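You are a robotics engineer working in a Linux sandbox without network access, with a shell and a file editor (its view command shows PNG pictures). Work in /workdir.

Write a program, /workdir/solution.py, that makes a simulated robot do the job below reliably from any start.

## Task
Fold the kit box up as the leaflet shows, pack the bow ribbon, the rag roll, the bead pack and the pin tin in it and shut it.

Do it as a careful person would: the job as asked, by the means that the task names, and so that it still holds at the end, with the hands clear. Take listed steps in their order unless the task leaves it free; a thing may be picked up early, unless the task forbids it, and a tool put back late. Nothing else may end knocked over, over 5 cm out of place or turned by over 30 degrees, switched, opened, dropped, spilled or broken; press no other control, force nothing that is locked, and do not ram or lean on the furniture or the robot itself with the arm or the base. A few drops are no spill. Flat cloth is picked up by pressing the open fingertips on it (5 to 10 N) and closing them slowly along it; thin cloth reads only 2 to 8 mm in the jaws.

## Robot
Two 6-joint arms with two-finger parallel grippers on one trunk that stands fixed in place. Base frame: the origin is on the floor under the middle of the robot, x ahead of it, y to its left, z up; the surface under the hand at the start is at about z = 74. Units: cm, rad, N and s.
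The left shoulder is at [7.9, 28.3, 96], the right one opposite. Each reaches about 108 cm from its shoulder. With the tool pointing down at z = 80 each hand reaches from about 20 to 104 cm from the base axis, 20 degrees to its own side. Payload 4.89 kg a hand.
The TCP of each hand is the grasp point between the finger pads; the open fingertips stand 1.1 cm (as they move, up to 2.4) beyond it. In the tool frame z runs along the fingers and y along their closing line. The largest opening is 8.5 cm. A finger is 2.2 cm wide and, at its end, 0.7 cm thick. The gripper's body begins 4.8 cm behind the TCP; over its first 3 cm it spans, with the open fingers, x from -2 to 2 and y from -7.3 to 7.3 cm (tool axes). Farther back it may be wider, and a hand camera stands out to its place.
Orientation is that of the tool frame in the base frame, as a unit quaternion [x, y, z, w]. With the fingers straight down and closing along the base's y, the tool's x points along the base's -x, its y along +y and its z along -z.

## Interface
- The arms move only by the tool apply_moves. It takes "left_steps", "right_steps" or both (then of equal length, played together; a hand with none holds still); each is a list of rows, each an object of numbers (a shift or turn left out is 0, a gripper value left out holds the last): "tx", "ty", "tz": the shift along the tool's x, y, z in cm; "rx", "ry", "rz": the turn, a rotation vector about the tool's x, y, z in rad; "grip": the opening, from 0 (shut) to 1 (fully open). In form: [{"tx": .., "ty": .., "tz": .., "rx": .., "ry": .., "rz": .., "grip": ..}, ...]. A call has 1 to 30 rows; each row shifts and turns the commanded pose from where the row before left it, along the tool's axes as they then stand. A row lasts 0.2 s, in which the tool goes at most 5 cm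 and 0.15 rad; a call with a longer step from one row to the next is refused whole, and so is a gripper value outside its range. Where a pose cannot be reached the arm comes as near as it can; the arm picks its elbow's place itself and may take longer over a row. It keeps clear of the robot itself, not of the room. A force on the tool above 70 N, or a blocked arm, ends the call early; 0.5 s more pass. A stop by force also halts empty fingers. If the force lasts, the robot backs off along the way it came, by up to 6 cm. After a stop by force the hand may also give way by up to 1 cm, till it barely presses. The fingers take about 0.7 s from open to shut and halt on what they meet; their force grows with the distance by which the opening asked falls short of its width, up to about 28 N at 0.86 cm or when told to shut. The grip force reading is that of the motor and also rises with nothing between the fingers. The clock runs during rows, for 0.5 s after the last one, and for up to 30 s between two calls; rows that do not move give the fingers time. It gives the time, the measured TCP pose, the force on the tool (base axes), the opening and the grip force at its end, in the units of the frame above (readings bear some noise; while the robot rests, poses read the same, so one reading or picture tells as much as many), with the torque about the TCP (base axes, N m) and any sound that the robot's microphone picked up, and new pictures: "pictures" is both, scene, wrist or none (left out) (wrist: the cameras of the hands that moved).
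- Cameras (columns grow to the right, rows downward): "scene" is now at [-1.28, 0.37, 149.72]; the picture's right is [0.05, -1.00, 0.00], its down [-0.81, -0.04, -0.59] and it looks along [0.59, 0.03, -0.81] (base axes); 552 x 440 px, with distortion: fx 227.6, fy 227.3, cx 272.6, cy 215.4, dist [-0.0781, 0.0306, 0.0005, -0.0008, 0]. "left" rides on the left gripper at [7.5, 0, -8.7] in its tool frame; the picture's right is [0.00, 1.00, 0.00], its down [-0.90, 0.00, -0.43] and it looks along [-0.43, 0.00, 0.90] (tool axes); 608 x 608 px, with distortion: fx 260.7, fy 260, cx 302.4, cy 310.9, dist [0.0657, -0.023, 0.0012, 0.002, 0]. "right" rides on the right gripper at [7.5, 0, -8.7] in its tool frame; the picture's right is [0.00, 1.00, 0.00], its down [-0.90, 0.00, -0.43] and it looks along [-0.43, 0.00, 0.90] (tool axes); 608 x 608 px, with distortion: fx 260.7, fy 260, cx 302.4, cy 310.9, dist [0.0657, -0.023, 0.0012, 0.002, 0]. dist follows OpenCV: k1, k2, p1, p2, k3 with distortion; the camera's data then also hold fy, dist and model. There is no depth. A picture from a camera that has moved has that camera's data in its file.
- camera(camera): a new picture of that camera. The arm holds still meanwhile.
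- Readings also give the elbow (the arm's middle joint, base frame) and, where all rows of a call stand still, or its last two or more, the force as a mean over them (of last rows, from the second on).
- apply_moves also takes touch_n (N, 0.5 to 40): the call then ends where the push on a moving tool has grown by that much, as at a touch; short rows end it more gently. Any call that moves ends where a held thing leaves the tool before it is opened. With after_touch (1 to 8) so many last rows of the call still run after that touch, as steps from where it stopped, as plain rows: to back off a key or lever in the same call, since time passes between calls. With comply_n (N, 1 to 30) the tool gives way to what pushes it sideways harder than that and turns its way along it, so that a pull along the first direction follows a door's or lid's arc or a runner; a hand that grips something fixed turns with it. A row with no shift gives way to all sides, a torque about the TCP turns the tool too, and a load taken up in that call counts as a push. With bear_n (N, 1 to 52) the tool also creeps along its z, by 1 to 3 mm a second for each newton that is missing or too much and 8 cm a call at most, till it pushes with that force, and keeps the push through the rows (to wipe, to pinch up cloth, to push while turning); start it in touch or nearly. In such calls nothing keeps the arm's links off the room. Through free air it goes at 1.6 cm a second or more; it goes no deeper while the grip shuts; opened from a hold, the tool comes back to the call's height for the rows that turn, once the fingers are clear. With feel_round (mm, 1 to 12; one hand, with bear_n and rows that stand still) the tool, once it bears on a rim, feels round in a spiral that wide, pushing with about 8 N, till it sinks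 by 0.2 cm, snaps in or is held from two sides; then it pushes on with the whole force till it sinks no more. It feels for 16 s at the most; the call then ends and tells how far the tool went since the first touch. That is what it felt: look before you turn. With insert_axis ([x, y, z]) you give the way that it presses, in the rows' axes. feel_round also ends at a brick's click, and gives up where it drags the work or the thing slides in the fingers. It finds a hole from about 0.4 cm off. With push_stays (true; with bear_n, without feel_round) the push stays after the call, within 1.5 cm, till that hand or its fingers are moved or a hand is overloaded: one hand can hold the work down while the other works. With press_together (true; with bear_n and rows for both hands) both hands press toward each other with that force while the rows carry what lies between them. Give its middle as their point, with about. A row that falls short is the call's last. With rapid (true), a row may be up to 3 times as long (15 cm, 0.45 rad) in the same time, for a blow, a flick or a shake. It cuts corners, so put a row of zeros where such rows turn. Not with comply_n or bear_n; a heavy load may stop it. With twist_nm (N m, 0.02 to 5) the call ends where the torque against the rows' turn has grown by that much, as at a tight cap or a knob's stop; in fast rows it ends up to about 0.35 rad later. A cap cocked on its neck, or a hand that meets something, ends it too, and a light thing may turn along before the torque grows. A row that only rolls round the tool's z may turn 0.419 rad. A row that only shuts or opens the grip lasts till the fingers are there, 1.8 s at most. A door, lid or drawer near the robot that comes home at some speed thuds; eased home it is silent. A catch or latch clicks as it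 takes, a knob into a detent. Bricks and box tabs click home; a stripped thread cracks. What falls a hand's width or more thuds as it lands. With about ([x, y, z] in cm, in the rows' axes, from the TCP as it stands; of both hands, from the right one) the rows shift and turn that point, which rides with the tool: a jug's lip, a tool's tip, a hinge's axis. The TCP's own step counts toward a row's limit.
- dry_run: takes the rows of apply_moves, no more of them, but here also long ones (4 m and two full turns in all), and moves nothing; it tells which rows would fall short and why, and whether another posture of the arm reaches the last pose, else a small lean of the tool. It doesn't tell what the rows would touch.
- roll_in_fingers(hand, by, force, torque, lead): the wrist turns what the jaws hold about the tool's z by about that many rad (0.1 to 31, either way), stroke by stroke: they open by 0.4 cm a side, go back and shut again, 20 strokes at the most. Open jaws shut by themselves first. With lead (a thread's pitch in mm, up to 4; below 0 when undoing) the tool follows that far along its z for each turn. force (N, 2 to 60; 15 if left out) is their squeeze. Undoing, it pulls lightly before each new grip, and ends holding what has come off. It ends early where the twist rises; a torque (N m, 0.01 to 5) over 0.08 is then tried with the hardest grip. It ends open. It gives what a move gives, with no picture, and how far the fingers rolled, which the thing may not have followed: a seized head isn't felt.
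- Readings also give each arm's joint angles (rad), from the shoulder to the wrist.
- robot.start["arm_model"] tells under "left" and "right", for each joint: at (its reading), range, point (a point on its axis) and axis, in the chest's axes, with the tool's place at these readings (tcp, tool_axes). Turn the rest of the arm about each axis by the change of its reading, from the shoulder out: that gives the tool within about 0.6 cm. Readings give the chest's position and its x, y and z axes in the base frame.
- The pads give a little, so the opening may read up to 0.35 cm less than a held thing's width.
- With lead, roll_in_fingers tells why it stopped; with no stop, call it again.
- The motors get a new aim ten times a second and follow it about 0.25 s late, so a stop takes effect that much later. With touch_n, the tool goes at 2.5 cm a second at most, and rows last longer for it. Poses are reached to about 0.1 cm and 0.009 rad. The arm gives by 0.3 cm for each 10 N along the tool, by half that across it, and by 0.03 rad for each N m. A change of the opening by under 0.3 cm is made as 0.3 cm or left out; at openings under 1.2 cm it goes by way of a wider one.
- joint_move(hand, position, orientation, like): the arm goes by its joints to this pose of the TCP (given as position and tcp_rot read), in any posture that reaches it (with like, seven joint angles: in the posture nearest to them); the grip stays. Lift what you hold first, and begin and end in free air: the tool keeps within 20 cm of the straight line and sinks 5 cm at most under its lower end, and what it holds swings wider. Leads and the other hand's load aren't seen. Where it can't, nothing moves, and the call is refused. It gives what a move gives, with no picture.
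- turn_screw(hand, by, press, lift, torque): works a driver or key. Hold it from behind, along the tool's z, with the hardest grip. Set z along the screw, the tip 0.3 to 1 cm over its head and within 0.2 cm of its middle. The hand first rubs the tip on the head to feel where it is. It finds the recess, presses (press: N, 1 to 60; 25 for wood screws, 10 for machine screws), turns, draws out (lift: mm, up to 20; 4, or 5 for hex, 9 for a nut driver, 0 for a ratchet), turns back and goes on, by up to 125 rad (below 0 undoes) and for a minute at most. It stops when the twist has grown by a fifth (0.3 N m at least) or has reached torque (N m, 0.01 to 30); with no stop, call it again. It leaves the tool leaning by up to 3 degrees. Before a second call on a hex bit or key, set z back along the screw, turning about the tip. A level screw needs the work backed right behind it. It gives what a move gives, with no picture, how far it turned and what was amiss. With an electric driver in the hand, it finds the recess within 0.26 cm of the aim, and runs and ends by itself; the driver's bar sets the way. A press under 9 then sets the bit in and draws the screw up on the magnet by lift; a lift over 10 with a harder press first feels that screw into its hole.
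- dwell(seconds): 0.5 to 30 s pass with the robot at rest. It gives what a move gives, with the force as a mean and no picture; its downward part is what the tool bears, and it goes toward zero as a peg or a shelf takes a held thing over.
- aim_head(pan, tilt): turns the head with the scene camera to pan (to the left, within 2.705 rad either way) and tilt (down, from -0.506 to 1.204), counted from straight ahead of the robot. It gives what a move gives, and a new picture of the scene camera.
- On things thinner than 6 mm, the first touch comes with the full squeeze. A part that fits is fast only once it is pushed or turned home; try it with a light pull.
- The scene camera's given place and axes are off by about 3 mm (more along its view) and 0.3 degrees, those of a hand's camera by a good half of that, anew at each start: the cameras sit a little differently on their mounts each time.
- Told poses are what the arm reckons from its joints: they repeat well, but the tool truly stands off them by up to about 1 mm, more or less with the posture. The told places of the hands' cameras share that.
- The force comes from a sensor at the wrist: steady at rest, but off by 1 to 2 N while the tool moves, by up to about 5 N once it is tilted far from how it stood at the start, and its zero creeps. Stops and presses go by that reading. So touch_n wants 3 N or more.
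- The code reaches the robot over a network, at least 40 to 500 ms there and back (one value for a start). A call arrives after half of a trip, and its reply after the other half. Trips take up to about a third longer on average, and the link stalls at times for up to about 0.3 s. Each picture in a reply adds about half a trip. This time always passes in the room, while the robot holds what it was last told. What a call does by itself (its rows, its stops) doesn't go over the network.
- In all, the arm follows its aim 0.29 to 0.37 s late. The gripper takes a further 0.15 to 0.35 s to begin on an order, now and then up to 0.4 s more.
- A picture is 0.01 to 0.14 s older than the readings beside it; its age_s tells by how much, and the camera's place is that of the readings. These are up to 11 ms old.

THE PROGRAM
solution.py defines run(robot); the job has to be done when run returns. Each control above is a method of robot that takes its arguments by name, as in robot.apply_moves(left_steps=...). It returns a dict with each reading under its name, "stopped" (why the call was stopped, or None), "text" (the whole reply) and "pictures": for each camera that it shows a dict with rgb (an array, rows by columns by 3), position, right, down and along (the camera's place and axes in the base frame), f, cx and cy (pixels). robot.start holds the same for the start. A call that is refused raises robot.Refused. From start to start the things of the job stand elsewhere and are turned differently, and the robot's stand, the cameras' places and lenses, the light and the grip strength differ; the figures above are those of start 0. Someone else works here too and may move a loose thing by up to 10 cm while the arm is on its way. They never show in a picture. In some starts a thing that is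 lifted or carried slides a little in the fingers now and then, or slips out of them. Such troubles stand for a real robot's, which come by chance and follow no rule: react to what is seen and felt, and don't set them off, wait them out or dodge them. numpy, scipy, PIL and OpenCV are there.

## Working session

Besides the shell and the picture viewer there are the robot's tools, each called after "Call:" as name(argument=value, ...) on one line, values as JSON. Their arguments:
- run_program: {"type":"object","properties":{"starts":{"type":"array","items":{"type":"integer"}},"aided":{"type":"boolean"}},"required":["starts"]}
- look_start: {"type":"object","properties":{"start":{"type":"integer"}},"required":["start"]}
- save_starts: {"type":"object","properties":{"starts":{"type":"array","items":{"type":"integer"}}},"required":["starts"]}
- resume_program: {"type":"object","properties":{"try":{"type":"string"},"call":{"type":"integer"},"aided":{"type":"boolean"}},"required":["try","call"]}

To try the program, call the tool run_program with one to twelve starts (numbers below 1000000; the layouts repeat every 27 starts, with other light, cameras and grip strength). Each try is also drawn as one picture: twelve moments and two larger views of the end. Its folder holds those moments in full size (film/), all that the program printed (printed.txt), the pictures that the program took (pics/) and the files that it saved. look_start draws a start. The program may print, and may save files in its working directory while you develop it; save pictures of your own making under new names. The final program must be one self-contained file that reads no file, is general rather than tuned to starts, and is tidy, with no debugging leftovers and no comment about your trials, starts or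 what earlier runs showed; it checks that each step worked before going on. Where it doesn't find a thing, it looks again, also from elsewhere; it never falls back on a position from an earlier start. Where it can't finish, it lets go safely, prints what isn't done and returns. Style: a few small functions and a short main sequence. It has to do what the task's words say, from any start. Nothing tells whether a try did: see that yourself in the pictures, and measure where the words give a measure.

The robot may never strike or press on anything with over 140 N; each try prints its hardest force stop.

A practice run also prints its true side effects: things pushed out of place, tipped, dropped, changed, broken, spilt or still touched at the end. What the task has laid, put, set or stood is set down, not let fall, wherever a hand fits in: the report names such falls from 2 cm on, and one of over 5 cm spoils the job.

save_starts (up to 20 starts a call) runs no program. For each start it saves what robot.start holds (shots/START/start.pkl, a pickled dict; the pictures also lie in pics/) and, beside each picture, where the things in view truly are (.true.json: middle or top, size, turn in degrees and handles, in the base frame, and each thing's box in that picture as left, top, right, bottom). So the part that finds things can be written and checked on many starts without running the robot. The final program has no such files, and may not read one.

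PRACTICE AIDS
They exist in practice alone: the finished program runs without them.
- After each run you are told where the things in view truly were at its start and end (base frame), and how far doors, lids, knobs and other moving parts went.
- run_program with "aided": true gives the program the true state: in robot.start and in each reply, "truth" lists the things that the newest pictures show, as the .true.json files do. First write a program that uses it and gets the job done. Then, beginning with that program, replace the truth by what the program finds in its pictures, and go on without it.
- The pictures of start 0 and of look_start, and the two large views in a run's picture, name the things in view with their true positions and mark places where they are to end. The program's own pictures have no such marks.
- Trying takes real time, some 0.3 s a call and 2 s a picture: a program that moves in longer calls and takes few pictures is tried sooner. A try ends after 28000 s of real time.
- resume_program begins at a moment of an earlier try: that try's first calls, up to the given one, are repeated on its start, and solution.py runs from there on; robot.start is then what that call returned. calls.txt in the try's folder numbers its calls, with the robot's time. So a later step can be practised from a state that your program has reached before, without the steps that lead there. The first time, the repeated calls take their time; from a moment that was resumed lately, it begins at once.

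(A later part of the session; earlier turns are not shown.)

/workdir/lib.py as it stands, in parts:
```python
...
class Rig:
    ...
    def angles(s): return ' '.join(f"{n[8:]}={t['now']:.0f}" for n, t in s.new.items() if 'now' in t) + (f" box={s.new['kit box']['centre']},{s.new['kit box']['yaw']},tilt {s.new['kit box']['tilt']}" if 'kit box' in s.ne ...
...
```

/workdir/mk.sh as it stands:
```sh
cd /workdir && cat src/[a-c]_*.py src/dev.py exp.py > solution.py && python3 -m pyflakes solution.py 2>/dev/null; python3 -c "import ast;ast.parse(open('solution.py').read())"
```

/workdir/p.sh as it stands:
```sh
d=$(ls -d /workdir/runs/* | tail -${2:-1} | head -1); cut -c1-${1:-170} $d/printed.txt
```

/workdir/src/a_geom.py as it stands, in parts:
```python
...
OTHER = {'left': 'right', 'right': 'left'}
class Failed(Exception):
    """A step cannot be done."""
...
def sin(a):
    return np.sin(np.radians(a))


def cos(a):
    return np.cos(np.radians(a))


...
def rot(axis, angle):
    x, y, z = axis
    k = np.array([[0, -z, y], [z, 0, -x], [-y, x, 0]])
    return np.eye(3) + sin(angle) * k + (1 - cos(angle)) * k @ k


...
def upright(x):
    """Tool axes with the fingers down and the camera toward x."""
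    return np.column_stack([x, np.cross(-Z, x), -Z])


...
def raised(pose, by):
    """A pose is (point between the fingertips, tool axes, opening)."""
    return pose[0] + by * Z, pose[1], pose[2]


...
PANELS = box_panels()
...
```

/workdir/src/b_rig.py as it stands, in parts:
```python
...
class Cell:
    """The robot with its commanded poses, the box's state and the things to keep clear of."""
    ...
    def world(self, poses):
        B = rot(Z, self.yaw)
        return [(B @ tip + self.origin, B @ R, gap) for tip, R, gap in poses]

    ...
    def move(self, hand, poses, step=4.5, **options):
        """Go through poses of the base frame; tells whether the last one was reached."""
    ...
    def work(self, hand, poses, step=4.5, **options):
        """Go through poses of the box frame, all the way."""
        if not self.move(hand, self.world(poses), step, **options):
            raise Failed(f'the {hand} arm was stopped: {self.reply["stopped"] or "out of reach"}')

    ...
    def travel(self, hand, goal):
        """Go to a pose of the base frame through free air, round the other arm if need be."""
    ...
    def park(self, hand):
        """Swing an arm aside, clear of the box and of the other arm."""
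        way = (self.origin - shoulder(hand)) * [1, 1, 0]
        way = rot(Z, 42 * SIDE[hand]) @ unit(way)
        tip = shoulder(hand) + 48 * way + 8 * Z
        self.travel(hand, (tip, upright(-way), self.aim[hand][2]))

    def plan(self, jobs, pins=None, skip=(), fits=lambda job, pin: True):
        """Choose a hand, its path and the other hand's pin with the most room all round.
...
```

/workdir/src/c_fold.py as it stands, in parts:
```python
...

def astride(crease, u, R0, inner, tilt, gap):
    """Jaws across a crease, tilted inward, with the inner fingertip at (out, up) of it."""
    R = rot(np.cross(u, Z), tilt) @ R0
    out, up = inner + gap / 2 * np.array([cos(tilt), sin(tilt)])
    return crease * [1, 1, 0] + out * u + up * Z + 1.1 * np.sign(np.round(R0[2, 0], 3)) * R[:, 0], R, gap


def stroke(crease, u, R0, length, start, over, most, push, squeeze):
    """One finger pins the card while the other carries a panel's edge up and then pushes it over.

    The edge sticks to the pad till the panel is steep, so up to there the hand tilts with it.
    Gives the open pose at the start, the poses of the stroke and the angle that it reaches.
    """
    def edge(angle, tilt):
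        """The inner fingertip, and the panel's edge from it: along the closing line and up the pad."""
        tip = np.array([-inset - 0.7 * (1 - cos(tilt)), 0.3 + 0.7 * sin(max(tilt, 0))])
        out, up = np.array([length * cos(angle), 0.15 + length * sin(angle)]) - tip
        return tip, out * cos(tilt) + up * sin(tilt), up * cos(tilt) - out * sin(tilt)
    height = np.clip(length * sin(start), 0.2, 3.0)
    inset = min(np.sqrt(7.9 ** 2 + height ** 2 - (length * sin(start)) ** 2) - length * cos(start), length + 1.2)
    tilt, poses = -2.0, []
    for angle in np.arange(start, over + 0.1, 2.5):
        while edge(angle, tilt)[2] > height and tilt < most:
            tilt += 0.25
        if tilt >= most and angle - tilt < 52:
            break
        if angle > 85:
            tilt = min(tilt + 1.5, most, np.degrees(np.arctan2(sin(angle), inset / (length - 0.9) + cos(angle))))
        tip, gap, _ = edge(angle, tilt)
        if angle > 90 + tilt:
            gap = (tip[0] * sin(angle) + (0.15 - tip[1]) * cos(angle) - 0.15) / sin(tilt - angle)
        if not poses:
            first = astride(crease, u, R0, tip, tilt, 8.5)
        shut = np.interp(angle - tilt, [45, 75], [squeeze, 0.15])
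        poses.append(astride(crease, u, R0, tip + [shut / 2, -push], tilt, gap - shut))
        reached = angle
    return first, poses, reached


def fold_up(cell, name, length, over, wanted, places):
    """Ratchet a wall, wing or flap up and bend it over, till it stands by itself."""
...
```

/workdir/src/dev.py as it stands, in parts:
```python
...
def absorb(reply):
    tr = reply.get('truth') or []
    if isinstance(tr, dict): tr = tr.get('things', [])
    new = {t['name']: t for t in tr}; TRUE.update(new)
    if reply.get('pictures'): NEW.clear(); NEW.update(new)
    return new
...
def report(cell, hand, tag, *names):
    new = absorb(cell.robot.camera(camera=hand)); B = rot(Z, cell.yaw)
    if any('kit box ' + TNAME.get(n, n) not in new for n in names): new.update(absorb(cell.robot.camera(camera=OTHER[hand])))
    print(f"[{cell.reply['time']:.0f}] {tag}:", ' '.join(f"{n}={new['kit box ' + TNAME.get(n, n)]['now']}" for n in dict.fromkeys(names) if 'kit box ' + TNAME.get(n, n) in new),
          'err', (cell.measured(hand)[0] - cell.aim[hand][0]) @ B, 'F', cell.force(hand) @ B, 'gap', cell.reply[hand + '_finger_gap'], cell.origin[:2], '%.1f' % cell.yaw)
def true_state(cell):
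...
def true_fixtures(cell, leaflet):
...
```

Call:
run_program(starts=[14], aided=true)

```text
start 14: the program ran to its end; ended at 329 s after 107 calls; force stops 0; side effects: none; picture: runs/028_start14/film.png
truly, at the start (base frame, cm): kit box middle [69.3, -9.6, 74.1], turned -134.0 degrees; bow ribbon middle [44.9, 9.8, 76.1], turned -54.0 degrees; kit box inside top [69.4, -9.7, 74.3], turned -134.0 degrees; rag roll middle [51.8, 14.8, 76.2], turned -54.0 degrees; bead pack middle [58.5, 19.6, 76.1], turned -54.0 degrees; pin tin middle [65.2, 24.4, 76.0], turned -54.0 degrees; kit box right front ear middle [52.0, -10.7, 74.1], turned to -0.0 degrees (shut 90.0, open 0.0); kit box right side middle [60.4, -18.8, 74.1], turned to -0.0 degrees (shut 90.0, open 0.0); kit box front wall middle [60.8, -1.4, 74.1], turned to -0.0 degrees (shut 90.0, open 0.0); kit box wall top middle [58.6, 0.7, 74.1], turned to -0.0 degrees (shut 90.0, open 0.0); kit box right back ear middle [68.9, -26.9, 74.1], turned to 0.0 degrees (shut 90.0, open 0.0); goods board middle [55.1, 17.1, 74.4], turned -54.0 degrees; kit box inner wall middle [56.5, 2.7, 74.1], turned to -0.0 degrees (shut 90.0, open 0.0); kit box back wall middle [77.8, -17.8, 74.1], turned to -0.0 degrees (shut 90.0, open 0.0); kit box left front ear middle [69.7, 7.8, 74.1], turned to -0.0 degrees (shut 90.0, open 0.0); kit box left side middle [78.2, -0.3, 74.1], turned to 0.0 degrees (shut 90.0, open 0.0)
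truly, at the end (base frame, cm): kit box middle [75.9, 1.1, 74.2], turned -136.0 degrees; bow ribbon middle [44.7, 10.0, 76.1], turned -50.0 degrees; kit box inside top [76.1, 0.9, 74.3], turned -136.0 degrees; rag roll middle [51.2, 15.4, 76.2], turned -51.0 degrees; bead pack middle [57.6, 20.6, 76.1], turned -51.0 degrees; pin tin middle [64.1, 25.8, 76.0], turned -51.0 degrees; kit box lid flap middle [97.6, -21.7, 76.3], turned to 97.7 degrees (shut 90.0, open 0.0); kit box lid middle [91.9, -15.7, 74.1], turned to 0.0 degrees (shut 90.0, open 0.0); kit box left lid wing middle [100.7, -7.8, 74.2], turned to 0.3 degrees (shut 90.0, open 0.0); kit box right lid wing middle [83.6, -24.1, 74.2], turned to 0.3 degrees (shut 90.0, open 0.0); kit box back wall middle [84.1, -7.5, 74.1], turned to -0.0 degrees (shut 90.0, open 0.0); kit box right back ear middle [75.9, -15.3, 76.5], turned to 0.0 degrees (shut 90.0, open 0.0); kit box left back ear middle [93.3, 1.4, 74.2], turned to 0.2 degrees (shut 90.0, open 0.0); box leaflet middle [103.7, 11.1, 87.3], turned -41.0 degrees; kit box right side middle [67.7, -6.8, 76.5], turned to 64.0 degrees (shut 90.0, open 0.0); kit box left side middle [85.2, 9.9, 74.2], turned to 0.2 degrees (shut 90.0, open 0.0)
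truly, parts that move: kit box right front ear turns from 90 (shut) to 0 (open) degrees: -0 at the start, -0 to -0 on the way, -0 at the end; kit box right side turns from 90 (shut) to 0 (open) degrees: -0 at the start, -0 to 105.9 on the way, 64 at the end; kit box front wall turns from 90 (shut) to 0 (open) degrees: -0 at the start, -0 to 0.1 on the way, 0 at the end; kit box wall top turns from 90 (shut) to 0 (open) degrees: -0 at the start, -0 to -0 on the way, 0 at the end; kit box right back ear turns from 90 (shut) to 0 (open) degrees: 0 at the start, 0 to 0 on the way, 0 at the end; kit box inner wall turns from 90 (shut) to 0 (open) degrees: -0 at the start, -0 to -0 on the way, 0 at the end; kit box back wall turns from 90 (shut) to 0 (open) degrees: -0 at the start, -0.1 to 0.3 on the way, -0 at the end; kit box left front ear turns from 90 (shut) to 0 (open) degrees: -0 at the start, -0 to 0.2 on the way, 0.2 at the end
eft the tool; the commanded pose is now the measured one
[124] to 116 g 3.14 f 1.2: right side=103.6 err [-0.04 -0.    0.1 ] F [ 1.84 -0.98  2.2 ] gap 4.07 [75.08 -4.27] -135.2
[130]      rest: right side=56.0 err [-0.02 -0.03 -0.13] F [-0.21 -0.07 -0.9 ] gap 8.32 [75.08 -4.27] -135.2
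[162] to 141 g 2.62 f 1.1: right side=98.9 err [0.01 0.05 0.12] F [1.39 1.44 3.6 ] gap 2.64 [76.08 -3.48] -135.9
[170]      rest: right side=64.7 err [ 0.01 -0.01 -0.06] F [-0.35 -0.22 -0.4 ] gap 8.51 [76.08 -3.48] -135.9
the right side does not stand
   plan left room -0.8
no way to place the hands
   plan right room -0.6
no way to place the hands
   plan right room 1.9
[193] to 32 g 6.91 f 7.4: flap=26.6 err [-0.02  0.27  0.86] F [-0.41  4.45 10.8 ] gap 7.08 [78.28 -1.57] -135.7
[198]      rest: flap=9.0 err [-0.14  0.13  0.02] F [-0.43  0.84  0.4 ] gap 8.27 [78.28 -1.57] -135.7
[207] to 59 g 6.33 f 0.6: flap=13.5 err [-0.18  0.1   0.41] F [0.71 0.15 4.3 ] gap 6.51 [78.23 -1.53] -135.8
[212]      rest: flap=13.5 err [-0.12  0.19  0.11] F [-0.72  0.7  -0.1 ] gap 8.51 [78.23 -1.53] -135.8
   ! right stopped in row 24 (right hand): the held thing left the tool; the commanded pose is now the measured one
[221] to 64 g 6.17 f 0.0: flap=16.8 err [ 0.   -0.    0.01] F [0.12 1.42 2.2 ] gap 6.2 [77.97 -1.23] -135.9
[227]      rest: flap=16.8 err [-0.09 -0.06 -0.18] F [-0.37  0.77  0.2 ] gap 8.4 [77.97 -1.23] -135.9
   ! right stopped in row 25 (right hand): the held thing left the tool; the commanded pose is now the measured one
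[237] to 69 g 5.93 f 0.6: flap=45.3 err [ 0.01 -0.01  0.02] F [0.6  1.92 3.8 ] gap 6.01 [77.28 -0.58] -136.0
[242]      rest: flap=28.1 err [ 0.   -0.03 -0.11] F [-0.72  0.55  0.5 ] gap 8.51 [77.28 -0.58] -136.0
[261] to 116 g 3.41 f 0.8: flap=112.6 err [-0.12  0.08  0.18] F [-0.98  3.59  5.7 ] gap 3.48 [76.69  0.23] -136.0
[268]      rest: flap=61.8 err [-0.08 -0.04 -0.07] F [-0.51  0.91  0.3 ] gap 8.51 [76.69  0.23] -136.0
   ! right stopped in row 7 (right hand): the held thing left the tool; the commanded pose is now the measured one
[288] to 167 g 1.43 f 0.3: flap=135.7 err [ 0.05 -0.04  0.09] F [0.72 2.77 4.4 ] gap 3.32 [76.44  0.52] -136.1
[295]      rest: flap=82.2 err [ 0.04 -0.03 -0.3 ] F [-0.15  0.42  0.2 ] gap 8.32 [76.44  0.52] -136.1
[321] to 167 g 1.77 f 1.1: flap=172.0 err [0.   0.   0.27] F [-1.42  3.15  6.5 ] gap 1.87 [76.17  0.8 ] -136.4
[328]      rest: flap=97.7 err [ 0.02 -0.03 -0.12] F [-0.3   0.84  0.  ] gap 8.51 [76.17  0.8 ] -136.4
```

```bash
cd /workdir && sh p.sh | head -40
```

```text
   plan left room 3.1
[19] to 25 g 7.07 f 12.0: right side=24.6 err [0.11 0.11 0.81] F [ 5.62 -2.08 12.8 ] gap 7.37 [69.3  -9.59] -133.9
[24]      rest: right side=7.3 err [ 0.05 -0.01  0.04] F [-0.07  0.21 -1.  ] gap 8.51 [69.3  -9.59] -133.9
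   ! left stopped in row 20 (left hand): the held thing left the tool; the commanded pose is now the measured one
[33] to 47 g 6.76 f 0.1: right side=12.0 err [-0.01 -0.    0.02] F [-0.18  1.35  1.4 ] gap 6.84 [69.23 -9.6 ] -133.8
[38]      rest: right side=12.0 err [ 0.02  0.02 -0.01] F [-0.42  0.01 -0.8 ] gap 8.51 [69.23 -9.6 ] -133.8
   ! left stopped in row 21 (left hand): the held thing left the tool; the commanded pose is now the measured one
[46] to 54 g 6.54 f 0.0: right side=13.8 err [-0. -0.  0.] F [0.73 1.55 0.9 ] gap 6.56 [69.97 -8.9 ] -134.3
[52]      rest: right side=13.8 err [ 0.02 -0.    0.03] F [-0.21  0.5  -0.5 ] gap 8.51 [69.97 -8.9 ] -134.3
   ! left stopped in row 21 (left hand): the held thing left the tool; the commanded pose is now the measured one
[60] to 56 g 6.48 f 0.0: right side=18.0 err [ 0.01  0.   -0.03] F [0.78 0.07 0.7 ] gap 6.36 [70.78 -8.13] -134.7
[66]      rest: right side=18.0 err [0.02 0.03 0.  ] F [ 0.    0.57 -0.6 ] gap 8.51 [70.78 -8.13] -134.7
   ! left stopped in row 21 (left hand): the held thing left the tool; the commanded pose is now the measured one
[75] to 60 g 6.34 f 0.0: right side=21.9 err [-0.02  0.    0.04] F [ 0.78 -0.07  0.8 ] gap 6.49 [71.71 -7.34] -135.1
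[81]      rest: right side=21.9 err [-0.04 -0.01 -0.06] F [-0.35  0.49 -0.6 ] gap 8.51 [71.71 -7.34] -135.1
[90] to 67 g 6.09 f 6.8: right side=60.5 err [0.12 0.19 0.49] F [ 4.95 -0.14  9.9 ] gap 6.27 [72.12 -6.95] -135.1
[95]      rest: right side=29.5 err [-0.02 -0.02 -0.14] F [-0.14  0.28 -0.4 ] gap 8.45 [72.12 -6.95] -135.1
   ! left stopped in row 30 (left hand): the held thing left the tool; the commanded pose is now the measured one
[107] to 117 g 2.75 f 0.7: right side=74.3 err [-0.09 -0.    0.2 ] F [ 0.92 -0.35  0.5 ] gap 4.6 [72.72 -6.48] -135.3
[113]      rest: right side=41.3 err [-0.06 -0.   -0.11] F [-0.64  0.49 -1.1 ] gap 8.51 [72.72 -6.48] -135.3
   ! left stopped in row 30 (left hand): the held thing left the tool; the commanded pose is now the measured one
[124] to 116 g 3.14 f 1.2: right side=103.6 err [-0.04 -0.    0.1 ] F [ 1.84 -0.98  2.2 ] gap 4.07 [75.08 -4.27] -135.2
[130]      rest: right side=56.0 err [-0.02 -0.03 -0.13] F [-0.21 -0.07 -0.9 ] gap 8.32 [75.08 -4.27] -135.2
[162] to 141 g 2.62 f 1.1: right side=98.9 err [0.01 0.05 0.12] F [1.39 1.44 3.6 ] gap 2.64 [76.08 -3.48] -135.9
[170]      rest: right side=64.7 err [ 0.01 -0.01 -0.06] F [-0.35 -0.22 -0.4 ] gap 8.51 [76.08 -3.48] -135.9
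the right side does not stand
   plan left room -0.8
no way to place the hands
   plan right room -0.6
no way to place the hands
   plan right room 1.9
[193] to 32 g 6.91 f 7.4: flap=26.6 err [-0.02  0.27  0.86] F [-0.41  4.45 10.8 ] gap 7.08 [78.28 -1.57] -135.7
[198]      rest: flap=9.0 err [-0.14  0.13  0.02] F [-0.43  0.84  0.4 ] gap 8.27 [78.28 -1.57] -135.7
[207] to 59 g 6.33 f 0.6: flap=13.5 err [-0.18  0.1   0.41] F [0.71 0.15 4.3 ] gap 6.51 [78.23 -1.53] -135.8
[212]      rest: flap=13.5 err [-0.12  0.19  0.11] F [-0.72  0.7  -0.1 ] gap 8.51 [78.23 -1.53] -135.8
   ! right stopped in row 24 (right hand): the held thing left the tool; the commanded pose is now the measured one
[221] to 64 g 6.17 f 0.0: flap=16.8 err [ 0.   -0.    0.01] F [0.12 1.42 2.2 ] gap 6.2 [77.97 -1.23] -135.9
[227]      rest: flap=16.8 err [-0.09 -0.06 -0.18] F [-0.37  0.77  0.2 ] gap 8.4 [77.97 -1.23] -135.9
   ! right stopped in row 25 (right hand): the held thing left the tool; the commanded pose is now the measured one
[237] to 69 g 5.93 f 0.6: flap=45.3 err [ 0.01 -0.01  0.02] F [0.6  1.92 3.8 ] gap 6.01 [77.28 -0.58] -136.0
```

```bash
cd /workdir && python3 - <<'E'
s=open('src/c_fold.py').read()
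s=s.replace("tip + [shut / 2, -push], tilt","tip + [shut / 2 + push * sin(AXIAL * tilt), -push * cos(AXIAL * tilt)], tilt")
open('src/c_fold.py','w').write(s)
E
cat > exp.py <<'E'
FIRST = (15, 1.1, 0.6)
LATER = (30, 1.1, 0.5)
AXIAL = 0.9
def run(robot):
    cell = Cell(robot); absorb(robot.start); true_state(cell); true_fixtures(cell, (103.5, 10.9, -40))
    cell.park('left'); cell.park('right')
    for name, length, over, wanted, places in (('right side', 5.35, 142, 74, (0, -3, 3)), ('left side', 5.35, 142, 74, (0, -3, 3)), ('right wing', 4.5, 160, 88, (0,)), ('flap', 4.5, 168, 92, (0,))):
        try: fold_up(cell, name, length, over, wanted, places)
        except Failed as e: print(e)
E
sh mk.sh
```

```text
(no output)
```

Call:
run_program(starts=[14], aided=true)

```text
start 14: the program ran to its end; ended at 371 s after 98 calls; force stops 0; side effects: none; picture: runs/029_start14/film.png
truly, at the start (base frame, cm): kit box middle [69.3, -9.6, 74.1], turned -134.0 degrees; bow ribbon middle [44.9, 9.8, 76.1], turned -54.0 degrees; kit box inside top [69.4, -9.7, 74.3], turned -134.0 degrees; rag roll middle [51.8, 14.8, 76.2], turned -54.0 degrees; bead pack middle [58.5, 19.6, 76.1], turned -54.0 degrees; pin tin middle [65.2, 24.4, 76.0], turned -54.0 degrees; kit box right front ear middle [52.0, -10.7, 74.1], turned to -0.0 degrees (shut 90.0, open 0.0); kit box right side middle [60.4, -18.8, 74.1], turned to -0.0 degrees (shut 90.0, open 0.0); kit box front wall middle [60.8, -1.4, 74.1], turned to -0.0 degrees (shut 90.0, open 0.0); kit box wall top middle [58.6, 0.7, 74.1], turned to -0.0 degrees (shut 90.0, open 0.0); kit box right back ear middle [68.9, -26.9, 74.1], turned to 0.0 degrees (shut 90.0, open 0.0); goods board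 middle [55.1, 17.1, 74.4], turned -54.0 degrees; kit box inner wall middle [56.5, 2.7, 74.1], turned to -0.0 degrees (shut 90.0, open 0.0); kit box back wall middle [77.8, -17.8, 74.1], turned to -0.0 degrees (shut 90.0, open 0.0); kit box left front ear middle [69.7, 7.8, 74.1], turned to -0.0 degrees (shut 90.0, open 0.0); kit box left side middle [78.2, -0.3, 74.1], turned to 0.0 degrees (shut 90.0, open 0.0)
truly, at the end (base frame, cm): kit box middle [75.9, 2.7, 74.2], turned -138.0 degrees; bow ribbon middle [44.3, 10.3, 76.1], turned -48.0 degrees; kit box inside top [76.0, 2.6, 74.3], turned -138.0 degrees; rag roll middle [50.7, 16.0, 76.2], turned -49.0 degrees; bead pack middle [56.9, 21.3, 76.1], turned -49.0 degrees; pin tin middle [63.2, 26.7, 76.0], turned -49.0 degrees; kit box lid flap middle [96.7, -20.8, 76.3], turned to 99.1 degrees (shut 90.0, open 0.0); kit box lid middle [91.3, -14.6, 74.1], turned to 0.0 degrees (shut 90.0, open 0.0); kit box left lid wing middle [100.3, -7.0, 74.2], turned to 0.5 degrees (shut 90.0, open 0.0); kit box right lid wing middle [82.7, -22.6, 74.2], turned to 0.3 degrees (shut 90.0, open 0.0); kit box back wall middle [83.7, -6.1, 74.2], turned to -0.0 degrees (shut 90.0, open 0.0); kit box right back ear middle [75.6, -13.3, 76.7], turned to 0.0 degrees (shut 90.0, open 0.0); kit box left back ear middle [93.3, 2.4, 74.2], turned to 0.2 degrees (shut 90.0, open 0.0); box leaflet middle [104.3, 11.6, 87.3], turned -42.0 degrees; kit box right side middle [67.8, -4.5, 76.7], turned to 74.1 degrees (shut 90.0, open 0.0); kit box left side middle [85.5, 11.2, 74.2], turned to 0.2 degrees (shut 90.0, open 0.0)
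truly, parts that move: kit box right front ear turns from 90 (shut) to 0 (open) degrees: -0 at the start, -0 to -0 on the way, 0 at the end; kit box right side turns from 90 (shut) to 0 (open) degrees: -0 at the start, -0 to 126.7 on the way, 74.1 at the end; kit box front wall turns from 90 (shut) to 0 (open) degrees: -0 at the start, -0 to 0.1 on the way, 0.1 at the end; kit box wall top turns from 90 (shut) to 0 (open) degrees: -0 at the start, -0 to -0 on the way, 0 at the end; kit box right back ear turns from 90 (shut) to 0 (open) degrees: 0 at the start, 0 to 0.1 on the way, 0 at the end; kit box inner wall turns from 90 (shut) to 0 (open) degrees: -0 at the start, -0 to -0 on the way, -0 at the end; kit box back wall turns from 90 (shut) to 0 (open) degrees: -0 at the start, -0.1 to 0.1 on the way, -0 at the end; kit box left front ear turns from 90 (shut) to 0 (open) degrees: -0 at the start, -0 to 1.1 on the way, 1 at the end
01 -0.08] F [ 0.14  0.   -1.  ] gap 8.51 [73.73 -6.09] -136.5
   ! left stopped in row 2 (left hand): the held thing left the tool; the commanded pose is now the measured one
[171] to 142 g 2.82 f 0.5: right side=108.6 err [-0.02 -0.    0.04] F [ 1.33 -0.91  2.  ] gap 3.32 [76.65 -3.77] -138.5
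[177]      rest: right side=70.4 err [-0.06  0.   -0.06] F [-0.22  0.06 -1.3 ] gap 8.51 [76.65 -3.77] -138.5
[223] to 140 g 3.06 f 2.7: right side=126.7 err [0.03 0.07 0.39] F [ 3.63 -0.25  6.7 ] gap 3.23 [78.67 -2.3 ] -139.0
[229]      rest: right side=74.7 err [-0.07 -0.03 -0.05] F [ 0.1  -0.49 -1.3 ] gap 8.51 [78.67 -2.3 ] -139.0
   plan left room -0.8
no way to place the hands
   plan right room -1.5
no way to place the hands
   plan right room 1.9
[251] to 32 g 6.91 f 9.6: flap=26.0 err [-0.01  0.06  0.92] F [ 1.14  3.67 13.5 ] gap 7.13 [79.63 -1.4 ] -138.2
[257]      rest: flap=7.6 err [-0.08 -0.07  0.05] F [-0.67  0.6   0.1 ] gap 8.51 [79.63 -1.4 ] -138.2
   ! right stopped in row 28 (right hand): the held thing left the tool; the commanded pose is now the measured one
[267] to 68 g 5.87 f 0.0: flap=25.2 err [ 0.01 -0.01  0.03] F [0.41 1.51 2.6 ] gap 6.01 [79.7  -1.42] -138.3
[273]      rest: flap=25.2 err [-0.07 -0.08 -0.06] F [-0.75  0.81  0.7 ] gap 8.51 [79.7  -1.42] -138.3
   ! right stopped in row 30 (right hand): the held thing left the tool; the commanded pose is now the measured one
[284] to 118 g 3.18 f 0.4: flap=59.5 err [ 0.1  -0.11  0.2 ] F [0.98 1.4  3.4 ] gap 5.04 [78.79 -0.37] -138.4
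[290]      rest: flap=44.1 err [-0.    0.   -0.12] F [-0.76  0.95  0.1 ] gap 8.51 [78.79 -0.37] -138.4
   ! right stopped in row 3 (right hand): the held thing left the tool; the commanded pose is now the measured one
[303] to 117 g 3.95 f 0.4: flap=114.1 err [ 0.   -0.    0.01] F [0.52 1.95 3.5 ] gap 4.0 [77.11  1.6 ] -138.6
[309]      rest: flap=63.0 err [-0.06 -0.05 -0.1 ] F [-0.9   0.79  0.  ] gap 8.51 [77.11  1.6 ] -138.6
   ! right stopped in row 27 (right hand): the held thing left the tool; the commanded pose is now the measured one
[319] to 168 g 1.44 f 0.2: flap=110.4 err [ 0.12 -0.13  0.23] F [-0.36  2.32  2.8 ] gap 4.69 [76.79  1.9 ] -138.6
[326]      rest: flap=73.6 err [ 0.03 -0.09 -0.06] F [-0.46  0.54  0.1 ] gap 8.51 [76.79  1.9 ] -138.6
[357] to 166 g 1.82 f 4.8: flap=161.4 err [-0.02  0.32  0.75] F [ 0.18  6.1  14.  ] gap 2.0 [76.23  2.53] -138.6
[370]      rest: flap=99.1 err [ 0.01 -0.07 -0.1 ] F [-0.02  0.28  0.  ] gap 8.51 [76.23  2.53] -138.6
```

```bash
cd /workdir && sh p.sh | head -30
```

```text
   plan left room 3.1
[19] to 25 g 7.07 f 11.0: right side=24.2 err [-0.02  0.12  0.85] F [ 2.24 -1.17 13.6 ] gap 7.37 [69.3  -9.59] -133.9
[24]      rest: right side=6.4 err [0.09 0.03 0.03] F [-0.13  0.57 -0.9 ] gap 8.51 [69.3  -9.59] -133.9
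   ! left stopped in row 23 (left hand): the held thing left the tool; the commanded pose is now the measured one
[33] to 54 g 6.45 f 0.1: right side=17.0 err [-0.01  0.    0.03] F [ 0.76 -0.8   0.6 ] gap 6.56 [69.15 -9.77] -133.7
[39]      rest: right side=16.9 err [-0.05  0.   -0.07] F [ 0.    0.14 -0.7 ] gap 8.51 [69.15 -9.77] -133.7
[49] to 67 g 5.98 f 7.2: right side=54.9 err [0.08 0.17 0.6 ] F [ 5.23 -0.21 10.7 ] gap 6.2 [69.85 -9.2 ] -134.2
[55]      rest: right side=28.3 err [-0.07  0.04  0.01] F [-0.14  0.28 -0.4 ] gap 8.51 [69.85 -9.2 ] -134.2
   ! left stopped in row 3 (left hand): the held thing left the tool; the commanded pose is now the measured one
[67] to 116 g 2.84 f 1.0: right side=97.0 err [-0.07 -0.    0.11] F [ 0.64 -0.07  1.2 ] gap 4.07 [70.73 -8.44] -134.8
[74]      rest: right side=53.8 err [-0.03 -0.01 -0.04] F [-0.14  0.28 -1.1 ] gap 8.51 [70.73 -8.44] -134.8
[99] to 141 g 2.41 f 0.6: right side=111.1 err [-0.01  0.04  0.13] F [ 1.   -0.98  4.  ] gap 2.4 [71.75 -7.68] -135.5
[107]      rest: right side=66.8 err [-0.04 -0.03 -0.05] F [-0.21 -0.21 -1.3 ] gap 8.51 [71.75 -7.68] -135.5
[137] to 142 g 2.82 f 1.4: right side=99.7 err [-0.04  0.05  0.16] F [ 0.29 -0.13  4.  ] gap 2.73 [73.73 -6.09] -136.5
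[144]      rest: right side=66.8 err [-0.04  0.01 -0.08] F [ 0.14  0.   -1.  ] gap 8.51 [73.73 -6.09] -136.5
   ! left stopped in row 2 (left hand): the held thing left the tool; the commanded pose is now the measured one
[171] to 142 g 2.82 f 0.5: right side=108.6 err [-0.02 -0.    0.04] F [ 1.33 -0.91  2.  ] gap 3.32 [76.65 -3.77] -138.5
[177]      rest: right side=70.4 err [-0.06  0.   -0.06] F [-0.22  0.06 -1.3 ] gap 8.51 [76.65 -3.77] -138.5
[223] to 140 g 3.06 f 2.7: right side=126.7 err [0.03 0.07 0.39] F [ 3.63 -0.25  6.7 ] gap 3.23 [78.67 -2.3 ] -139.0
[229]      rest: right side=74.7 err [-0.07 -0.03 -0.05] F [ 0.1  -0.49 -1.3 ] gap 8.51 [78.67 -2.3 ] -139.0
   plan left room -0.8
no way to place the hands
   plan right room -1.5
no way to place the hands
   plan right room 1.9
[251] to 32 g 6.91 f 9.6: flap=26.0 err [-0.01  0.06  0.92] F [ 1.14  3.67 13.5 ] gap 7.13 [79.63 -1.4 ] -138.2
[257]      rest: flap=7.6 err [-0.08 -0.07  0.05] F [-0.67  0.6   0.1 ] gap 8.51 [79.63 -1.4 ] -138.2
   ! right stopped in row 28 (right hand): the held thing left the tool; the commanded pose is now the measured one
[267] to 68 g 5.87 f 0.0: flap=25.2 err [ 0.01 -0.01  0.03] F [0.41 1.51 2.6 ] gap 6.01 [79.7  -1.42] -138.3
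[273]      rest: flap=25.2 err [-0.07 -0.08 -0.06] F [-0.75  0.81  0.7 ] gap 8.51 [79.7  -1.42] -138.3
```

```bash
cd /workdir && python3 - <<'E'
s=open('src/c_fold.py').read()
a=s.index('def astride')
s=s[:a]+'''def astride(crease, u, R0, inner, tilt, gap):
    """Jaws across a crease, tilted inward, with the inner fingertip at (out, up) of it."""
    R = rot(np.cross(u, Z), tilt) @ R0
    out, up = np.array(inner) + gap / 2 * np.array([cos(tilt), sin(tilt)])
    return crease * [1, 1, 0] + out * u + up * Z + 1.1 * np.sign(np.round(R0[2, 0], 3)) * R[:, 0], R, gap


def stroke(site, length, start, push=1.1, squeeze=0.6):
    """One finger pins the card, the other sticks to a low panel's edge and lifts it as the hand tilts."""
    inset, height = 7.9 - length * cos(start), max(length * sin(start), 0.2)
    poses = [astride(*site, (-inset, 0.3), -2, 8.5)]
    for tilt in np.r_[-2, -2, np.arange(-2, 17, 1.5)]:
        tip = np.array([-inset, 0.3 + 0.7 * sin(max(tilt, 0))])
        foot = tip + height * np.array([-sin(tilt), cos(tilt)]) - [0, 0.15]
        along = foot @ [cos(tilt), sin(tilt)]
        gap = np.sqrt(along ** 2 + length ** 2 - foot @ foot) - along
        poses.append(astride(*site, tip + [squeeze / 2 + push * sin(tilt), -push], tilt, gap - squeeze))
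    return poses


def scoop(site, length, start, over):
    """Pinch a panel between its edge and its inner face, so that it stands up in the jaws, and tilt it over."""
    low = max(0.3, length * sin(start) - 2.2)
    height = length * sin(start) - low
    poses, angle = [], start
    while angle < 90:
        gap = (0.3 + height * cos(angle)) / sin(angle)
        if not poses:
            poses.append(astride(*site, (length * cos(angle) - gap - 0.3, low + 0.1), 0, gap + 1.0))
        if gap > 1.6:
            if poses[-1][2] - (gap - LEAD) >= 0.32:
                poses += [astride(*site, (length * cos(angle) - gap + LEAD / 2, length * sin(angle) - height - SINK), 0, gap - LEAD)] * 2
            angle += 0.25
        else:
            poses.append(astride(*site, (length * cos(angle) - gap / 2 + 0.15, length * sin(angle) - height - SINK), 0, 0.0))
            angle += 4
    radius = length - height - SINK / 2
    return poses, [astride(*site, (-radius * sin(t), 0.15 + radius * cos(t)), t, 0.0) for t in np.linspace(0, over - 90, 12)]


def topple(site, length, start, over):
    """Shut fingertips press on a standing panel's edge and lead it down inward."""
    return [astride(*site, (length * cos(a), 0.15 + length * sin(a) + 0.15 * abs(cos(a)) - np.interp(a, [90, 130], [0.35, 0.15])), 0, 0.0)
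            for a in np.r_[start, np.linspace(start, over, 20)]]


def fold_up(cell, name, length, over, places):
    """Lift a wall, wing or flap and bend it over, till it stands by itself."""
    _, middle, u, _ = PANELS[name]
    across = np.cross(Z, u)
    family = [n for n in PANELS if name in (n, PANELS[n][0])]
    jobs = []
    for t, camera, lean in itertools.product(places, (1, -1), (-24, -12, 0, 12, 24)):
        site = middle + t * across, u, rot(u, lean) @ upright(camera * across)
        path = stroke(site, length, 0, 0, 0)
        jobs.append((abs(lean) / 15 + abs(t) / 10, [raised(path[0], 7), path[0], path[-1], scoop(site, length, 20, TILT)[1][-1]], site))
    hand, (_, path, site), _ = cell.plan(jobs, skip=family)
    cell.park(OTHER[hand])
    cell.travel(hand, cell.world(path[:1])[0])
    for _ in range(9):
        start = max(cell.angles[name], 0)
        if start < 13:
            first, *poses = stroke(site, length, start)
            cell.work(hand, [raised(first, 3), raised(first, 0.5), raised(first, -1.1)], step=2)
            cell.move(hand, cell.world(poses))
            report(cell, hand, 'stroke', name)
            cell.move(hand, cell.world([raised(poses[-1], 1.1)[:2] + (8.5,)] * 3 + [raised(first, 6)]))
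        elif start < 70:
            (first, *poses), tilts = scoop(site, length, start, TILT)
            cell.work(hand, [raised(first, 5), raised(first, 0.5), first], step=2)
            cell.move(hand, cell.world(poses))
            report(cell, hand, 'scooped f %.1f' % cell.reply[hand + '_finger_force'], name)
            cell.move(hand, cell.world(tilts))
            report(cell, hand, 'tilted', name)
            cell.move(hand, cell.world(tilts[::-2] + [tilts[0]] + [tilts[0][:2] + (4.0,)] * 3 + [raised(tilts[0], 5)[:2] + (4.0,)]))
        else:
            poses = topple(site, length, start, over)
            cell.work(hand, [raised(poses[0], 3)] * 4 + [raised(poses[0], 0.8)], step=2)
            cell.move(hand, cell.world(poses))
            report(cell, hand, 'toppled', name)
            cell.move(hand, cell.world([raised(p, 0.5) for p in poses[:4:-2]] + [raised(poses[0], 6)]))
            report(cell, hand, '     rest', name)
            true_state(cell)
            return
        report(cell, hand, '     rest', name)
        true_state(cell)
    raise Failed(f'the {name} does not stand')
'''
open('src/c_fold.py','w').write(s)
E
cat > exp.py <<'E'
LEAD, SINK, TILT = 0.3, 0.3, 138
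def run(robot):
    cell = Cell(robot); absorb(robot.start); true_state(cell); true_fixtures(cell, (103.5, 10.9, -40))
    cell.park('left'); cell.park('right')
    for name, length, over, places in (('right side', 5.35, 150, (0, -3, 3)), ('left side', 5.35, 150, (0, -3, 3)), ('right wing', 4.5, 160, (0,)), ('flap', 4.5, 168, (0,)), ('left wing', 4.5, 160, (0,))):
        try: fold_up(cell, name, length, over, places)
        except Failed as e: print(e)
E
sh mk.sh
```

```text
(no output)
```

Call:
run_program(starts=[14], aided=true)

```text
start 14: the program ran to its end; ended at 244 s after 103 calls; force stops 0; side effects: none; picture: runs/030_start14/film.png
truly, at the start (base frame, cm): kit box middle [69.3, -9.6, 74.1], turned -134.0 degrees; bow ribbon middle [44.9, 9.8, 76.1], turned -54.0 degrees; kit box inside top [69.4, -9.7, 74.3], turned -134.0 degrees; rag roll middle [51.8, 14.8, 76.2], turned -54.0 degrees; bead pack middle [58.5, 19.6, 76.1], turned -54.0 degrees; pin tin middle [65.2, 24.4, 76.0], turned -54.0 degrees; kit box right front ear middle [52.0, -10.7, 74.1], turned to -0.0 degrees (shut 90.0, open 0.0); kit box right side middle [60.4, -18.8, 74.1], turned to -0.0 degrees (shut 90.0, open 0.0); kit box front wall middle [60.8, -1.4, 74.1], turned to -0.0 degrees (shut 90.0, open 0.0); kit box wall top middle [58.6, 0.7, 74.1], turned to -0.0 degrees (shut 90.0, open 0.0); kit box right back ear middle [68.9, -26.9, 74.1], turned to 0.0 degrees (shut 90.0, open 0.0); goods board middle [55.1, 17.1, 74.4], turned -54.0 degrees; kit box inner wall middle [56.5, 2.7, 74.1], turned to -0.0 degrees (shut 90.0, open 0.0); kit box back wall middle [77.8, -17.8, 74.1], turned to -0.0 degrees (shut 90.0, open 0.0); kit box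 left front ear middle [69.7, 7.8, 74.1], turned to -0.0 degrees (shut 90.0, open 0.0); kit box left side middle [78.2, -0.3, 74.1], turned to 0.0 degrees (shut 90.0, open 0.0)
truly, at the end (base frame, cm): kit box middle [73.3, -2.8, 74.1], turned -120.0 degrees; bow ribbon middle [44.6, 10.3, 76.1], turned -52.0 degrees; kit box inside top [73.4, -2.9, 74.3], turned -120.0 degrees; rag roll middle [51.3, 15.5, 76.2], turned -52.0 degrees; bead pack middle [57.7, 20.5, 76.1], turned -52.0 degrees; pin tin middle [64.4, 25.5, 76.0], turned -53.0 degrees; kit box right lid wing middle [87.9, -24.3, 75.6], turned to 44.1 degrees (shut 90.0, open 0.0); kit box right back ear middle [78.1, -17.9, 76.7], turned to -0.8 degrees (shut 90.0, open 0.0); kit box lid middle [93.3, -14.4, 74.1], turned to -0.0 degrees (shut 90.0, open 0.0); kit box lid flap middle [102.6, -19.9, 74.2], turned to 0.2 degrees (shut 90.0, open 0.0); kit box back wall middle [83.5, -8.7, 74.1], turned to -0.0 degrees (shut 90.0, open 0.0); kit box right side middle [67.9, -12.0, 76.8], turned to 79.1 degrees (shut 90.0, open 0.0); kit box left lid wing middle [99.5, -4.4, 74.2], turned to 1.4 degrees (shut 90.0, open 0.0); kit box left back ear middle [88.8, 0.5, 76.8], turned to -0.6 degrees (shut 90.0, open 0.0); kit box right front ear middle [57.8, -6.1, 76.7], turned to -0.7 degrees (shut 90.0, open 0.0); kit box left side middle [78.6, 6.4, 76.8], turned to 79.5 degrees (shut 90.0, open 0.0)
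truly, parts that move: kit box right front ear turns from 90 (shut) to 0 (open) degrees: -0 at the start, -9.2 to -0 on the way, -0.7 at the end; kit box right side turns from 90 (shut) to 0 (open) degrees: -0 at the start, -0 to 141.6 on the way, 79.1 at the end; kit box front wall turns from 90 (shut) to 0 (open) degrees: -0 at the start, -0 to 0.1 on the way, 0.1 at the end; kit box wall top turns from 90 (shut) to 0 (open) degrees: -0 at the start, -0 to -0 on the way, 0 at the end; kit box right back ear turns from 90 (shut) to 0 (open) degrees: 0 at the start, -9.3 to 0 on the way, -0.8 at the end; kit box inner wall turns from 90 (shut) to 0 (open) degrees: -0 at the start, -0 to -0 on the way, 0 at the end; kit box back wall turns from 90 (shut) to 0 (open) degrees: -0 at the start, -0.1 to 0.2 on the way, -0 at the end; kit box left front ear turns from 90 (shut) to 0 (open) degrees: -0 at the start, -9.6 to 0.2 on the way, -0.6 at the end
p 7.13 [73.57 -5.8 ] -136.5
[121]      rest: left side=11.2 err [ 0.05  0.   -0.08] F [-0.42 -0.29 -0.6 ] gap 8.51 [73.57 -5.8 ] -136.5
[128] stroke: left side=36.1 err [-0.15  0.11  0.86] F [-4.06 -1.93 16.7 ] gap 7.08 [73.5  -5.89] -136.3
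[131]      rest: left side=15.2 err [ 0.12 -0.   -0.15] F [-0.64  0.34 -0.7 ] gap 8.47 [73.5  -5.89] -136.3
[144] scooped f 21.3: left side=62.5 err [ 0.02  0.06 -0.09] F [-1.05 -0.52  0.5 ] gap 0.79 [73.45 -6.03] -136.2
[148] tilted: left side=135.3 err [0.14 0.03 0.06] F [-0.04 -1.49  6.2 ] gap 0.35 [73.45 -6.03] -136.2
[153]      rest: left side=73.0 err [ 0.05  0.01 -0.22] F [-0.01  0.28 -0.9 ] gap 4.0 [73.45 -6.03] -136.2
[162] toppled: left side=141.9 err [-0.23  0.11  0.63] F [-5.46  0.67 13.4 ] gap 0.0 [73.33 -6.16] -136.2
[165]      rest: left side=80.1 err [ 0.11 -0.03 -0.16] F [ 0.49  0.22 -0.9 ] gap 0.0 [73.33 -6.16] -136.2
   plan right room 0.1
[183] stroke: right wing=27.5 err [-0.25 -0.03  0.87] F [ 4.1   0.71 12.8 ] gap 7.04 [72.41 -7.17] -135.1
[186]      rest: right wing=8.9 err [-0.1  -0.15  0.17] F [0.85 0.   0.4 ] gap 8.51 [72.41 -7.17] -135.1
[193] stroke: right wing=37.0 err [-0.23 -0.03  0.9 ] F [ 4.96  0.51 12.5 ] gap 6.84 [72.54 -6.98] -134.4
[196]      rest: right wing=15.1 err [-0.17 -0.14  0.17] F [0.28 0.14 0.1 ] gap 8.51 [72.54 -6.98] -134.4
   ! right stopped in row 7 (right hand): the held thing left the tool; the commanded pose is now the measured one
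[201] scooped f 3.7: right wing=18.2 err [ 0.   -0.02  0.05] F [0.57 0.27 1.6 ] gap 2.93 [72.68 -6.73] -133.5
   ! right stopped in row 3 (right hand): the held thing left the tool; the commanded pose is now the measured one
[203] tilted: right wing=16.7 err [0. 0. 0.] F [1.2  0.04 0.1 ] gap 0.0 [72.68 -6.73] -133.5
[210]      rest: right wing=16.7 err [-0.01  0.04  0.05] F [0.71 0.26 0.  ] gap 4.0 [72.68 -6.73] -133.5
[222] scooped f 21.2: right wing=56.4 err [0.05 0.06 0.02] F [1.57 0.17 1.2 ] gap 0.84 [72.94 -6.08] -130.9
[226] tilted: right wing=133.2 err [ 0.14 -0.07  0.17] F [0.65 0.17 3.4 ] gap 0.35 [72.94 -6.08] -130.9
[231]      rest: right wing=71.9 err [ 0.34  0.   -0.05] F [ 0.71 -0.05  0.1 ] gap 4.0 [72.94 -6.08] -130.9
[239] toppled: right wing=20.4 err [ 0.15 -0.06  0.14] F [1.03 0.48 2.6 ] gap 0.0 [72.75 -6.24] -130.1
[243]      rest: right wing=44.1 err [ 0.37 -0.03 -0.1 ] F [ 0.63 -0.12 -0.1 ] gap 0.0 [72.75 -6.24] -130.1
   plan right room -1.1
no way to place the hands
   plan right room -4.2
no way to place the hands
```

```bash
cd /workdir && sh p.sh | head -40
```

```text
   plan left room 3.3
[19] stroke: right side=27.3 err [-0.05  0.1   0.82] F [-0.05 -2.69 13.1 ] gap 7.19 [69.3  -9.59] -133.9
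[22]      rest: right side=9.0 err [0.05 0.03 0.07] F [ 0.29  0.14 -1.  ] gap 8.51 [69.3  -9.59] -133.9
[30] stroke: right side=37.4 err [-0.05  0.11  0.85] F [ 0.73 -2.91 14.5 ] gap 7.04 [69.39 -9.53] -134.0
[33]      rest: right side=15.9 err [ 0.01 -0.02  0.1 ] F [-0.49  0.22 -0.7 ] gap 8.51 [69.39 -9.53] -134.0
   ! left stopped in row 8 (left hand): the held thing left the tool; the commanded pose is now the measured one
[38] scooped f 2.7: right side=17.3 err [0.   0.   0.13] F [ 0.77 -0.22  0.9 ] gap 3.63 [69.5  -9.51] -134.1
[43] tilted: right side=17.2 err [ 0.06  0.04 -0.07] F [-0.3  -0.99 -2.1 ] gap 0.0 [69.5  -9.51] -134.1
[48]      rest: right side=17.2 err [ 0.04 -0.02 -0.09] F [-0.34  0.78 -0.9 ] gap 4.0 [69.5  -9.51] -134.1
[60] scooped f 20.1: right side=49.0 err [-0.03 -0.01 -0.11] F [ 0.35 -0.07  0.  ] gap 0.99 [70.52 -8.64] -134.7
[64] tilted: right side=98.7 err [-0.4   0.07  1.58] F [-5.06 -8.11 33.1 ] gap 1.03 [70.52 -8.64] -134.7
[69]      rest: right side=51.4 err [ 0.05  0.01 -0.1 ] F [-0.21  0.5  -0.9 ] gap 4.0 [70.52 -8.64] -134.7
[75] scooped f 14.1: right side=88.6 err [ 0.02  0.05 -0.08] F [0.78 0.35 0.2 ] gap 0.33 [71.96 -7.07] -134.7
[80] tilted: right side=135.9 err [ 0.07  0.01 -0.16] F [ 0.35 -1.35 -0.5 ] gap 0.33 [71.96 -7.07] -134.7
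[85]      rest: right side=73.1 err [ 0.03 -0.   -0.15] F [-0.14  0.   -0.8 ] gap 4.0 [71.96 -7.07] -134.7
[93] toppled: right side=141.6 err [0.28 0.12 0.54] F [ 4.17 -0.93 12.2 ] gap 0.0 [72.   -6.98] -134.8
[97]      rest: right side=80.0 err [ 0.05 -0.03 -0.05] F [-0.35 -0.35 -0.7 ] gap 0.0 [72.   -6.98] -134.8
   plan left room 3.3
[108] stroke: left side=24.9 err [0.01 0.11 0.86] F [-2.14 -1.96 17.1 ] gap 7.24 [73.62 -5.76] -136.5
[111]      rest: left side=7.1 err [ 0.08  0.07 -0.12] F [-0.08  0.49 -0.6 ] gap 8.51 [73.62 -5.76] -136.5
[118] stroke: left side=31.5 err [-0.    0.12  0.88] F [-3.91 -1.94 16.9 ] gap 7.13 [73.57 -5.8 ] -136.5
[121]      rest: left side=11.2 err [ 0.05  0.   -0.08] F [-0.42 -0.29 -0.6 ] gap 8.51 [73.57 -5.8 ] -136.5
[128] stroke: left side=36.1 err [-0.15  0.11  0.86] F [-4.06 -1.93 16.7 ] gap 7.08 [73.5  -5.89] -136.3
[131]      rest: left side=15.2 err [ 0.12 -0.   -0.15] F [-0.64  0.34 -0.7 ] gap 8.47 [73.5  -5.89] -136.3
[144] scooped f 21.3: left side=62.5 err [ 0.02  0.06 -0.09] F [-1.05 -0.52  0.5 ] gap 0.79 [73.45 -6.03] -136.2
[148] tilted: left side=135.3 err [0.14 0.03 0.06] F [-0.04 -1.49  6.2 ] gap 0.35 [73.45 -6.03] -136.2
[153]      rest: left side=73.0 err [ 0.05  0.01 -0.22] F [-0.01  0.28 -0.9 ] gap 4.0 [73.45 -6.03] -136.2
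[162] toppled: left side=141.9 err [-0.23  0.11  0.63] F [-5.46  0.67 13.4 ] gap 0.0 [73.33 -6.16] -136.2
[165]      rest: left side=80.1 err [ 0.11 -0.03 -0.16] F [ 0.49  0.22 -0.9 ] gap 0.0 [73.33 -6.16] -136.2
   plan right room 0.1
[183] stroke: right wing=27.5 err [-0.25 -0.03  0.87] F [ 4.1   0.71 12.8 ] gap 7.04 [72.41 -7.17] -135.1
[186]      rest: right wing=8.9 err [-0.1  -0.15  0.17] F [0.85 0.   0.4 ] gap 8.51 [72.41 -7.17] -135.1
[193] stroke: right wing=37.0 err [-0.23 -0.03  0.9 ] F [ 4.96  0.51 12.5 ] gap 6.84 [72.54 -6.98] -134.4
[196]      rest: right wing=15.1 err [-0.17 -0.14  0.17] F [0.28 0.14 0.1 ] gap 8.51 [72.54 -6.98] -134.4
   ! right stopped in row 7 (right hand): the held thing left the tool; the commanded pose is now the measured one
[201] scooped f 3.7: right wing=18.2 err [ 0.   -0.02  0.05] F [0.57 0.27 1.6 ] gap 2.93 [72.68 -6.73] -133.5
   ! right stopped in row 3 (right hand): the held thing left the tool; the commanded pose is now the measured one
[203] tilted: right wing=16.7 err [0. 0. 0.] F [1.2  0.04 0.1 ] gap 0.0 [72.68 -6.73] -133.5
[210]      rest: right wing=16.7 err [-0.01  0.04  0.05] F [0.71 0.26 0.  ] gap 4.0 [72.68 -6.73] -133.5
[222] scooped f 21.2: right wing=56.4 err [0.05 0.06 0.02] F [1.57 0.17 1.2 ] gap 0.84 [72.94 -6.08] -130.9
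```

```bash
cd /workdir && python3 - <<'E'
s=open('src/c_fold.py').read()
a=s.index('def scoop'); b=s.index('def topple')
s=s[:a]+'''def scoop(site, length, start, over):
    """Pinch a panel between its edge and its inner face, so that it stands up in the jaws, and tilt it over."""
    height = min(length * sin(start) - 0.3, 2.4)

    def at(angle, gap):
        width = (0.3 + height * cos(angle)) / sin(angle)
        middle = length * cos(angle) + 0.15 * sin(angle) - width / 2
        return astride(*site, (middle - gap / 2, length * sin(angle) - height - SINK), 0, gap)
    angles = np.arange(start, 90.1, 0.5)
    widths = (0.3 + height * cos(angles)) / sin(angles)
    gaps = np.arange(widths[0] - LEAD, 1.2, -0.33)
    poses = [at(start, widths[0] + 1.2)] + [at(start, gaps[0] if len(gaps) else 0.0)] * 3
    angle = start
    for gap in gaps[1:]:
        poses.append(at(angle, gap))
        angle = np.interp(-gap - LEAD, -widths, angles)
        poses += [at(angle, gap)]
    poses += [at(a, 0.0) for a in np.r_[angle, np.linspace(angle, 90, 10)]]
    radius = length - height - SINK / 2
    return poses, [astride(*site, (-radius * sin(t), 0.15 + radius * cos(t)), t, 0.0) for t in np.linspace(0, over - 90, 12)]


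'''+s[b:]
s=s.replace("np.arange(-2, 17, 1.5)","np.arange(-2, 20, 1.5)").replace("if start < 13:","if length * sin(start) < EDGE:")
s=s.replace("raised(first, 5), raised(first, 0.5), first]","raised(first, 5), raised(first, 1.0), first]")
s=s.replace("elif start < 70:","elif start < 74:")
s=s.replace("""        else:
            poses = topple""","""        elif over < 150:
            return
        else:
            poses = topple""")
open('src/c_fold.py','w').write(s)
E
cat > exp.py <<'E'
LEAD, SINK, TILT, EDGE = 0.4, 0.5, 146, 1.7
def run(robot):
    cell = Cell(robot); absorb(robot.start); true_state(cell); true_fixtures(cell, (103.5, 10.9, -40))
    cell.park('left'); cell.park('right')
    for name, length, over, places in (('flap', 4.5, 172, (0,)), ('left wing', 4.5, 168, (0,)), ('right wing', 4.5, 168, (0,)), ('left side', 5.35, 140, (0, -3, 3)), ('right side', 5.35, 140, (0, -3, 3))):
        try: fold_up(cell, name, length, over, places)
        except Failed as e: print(e)
E
sh mk.sh
```

```text
(no output)
```

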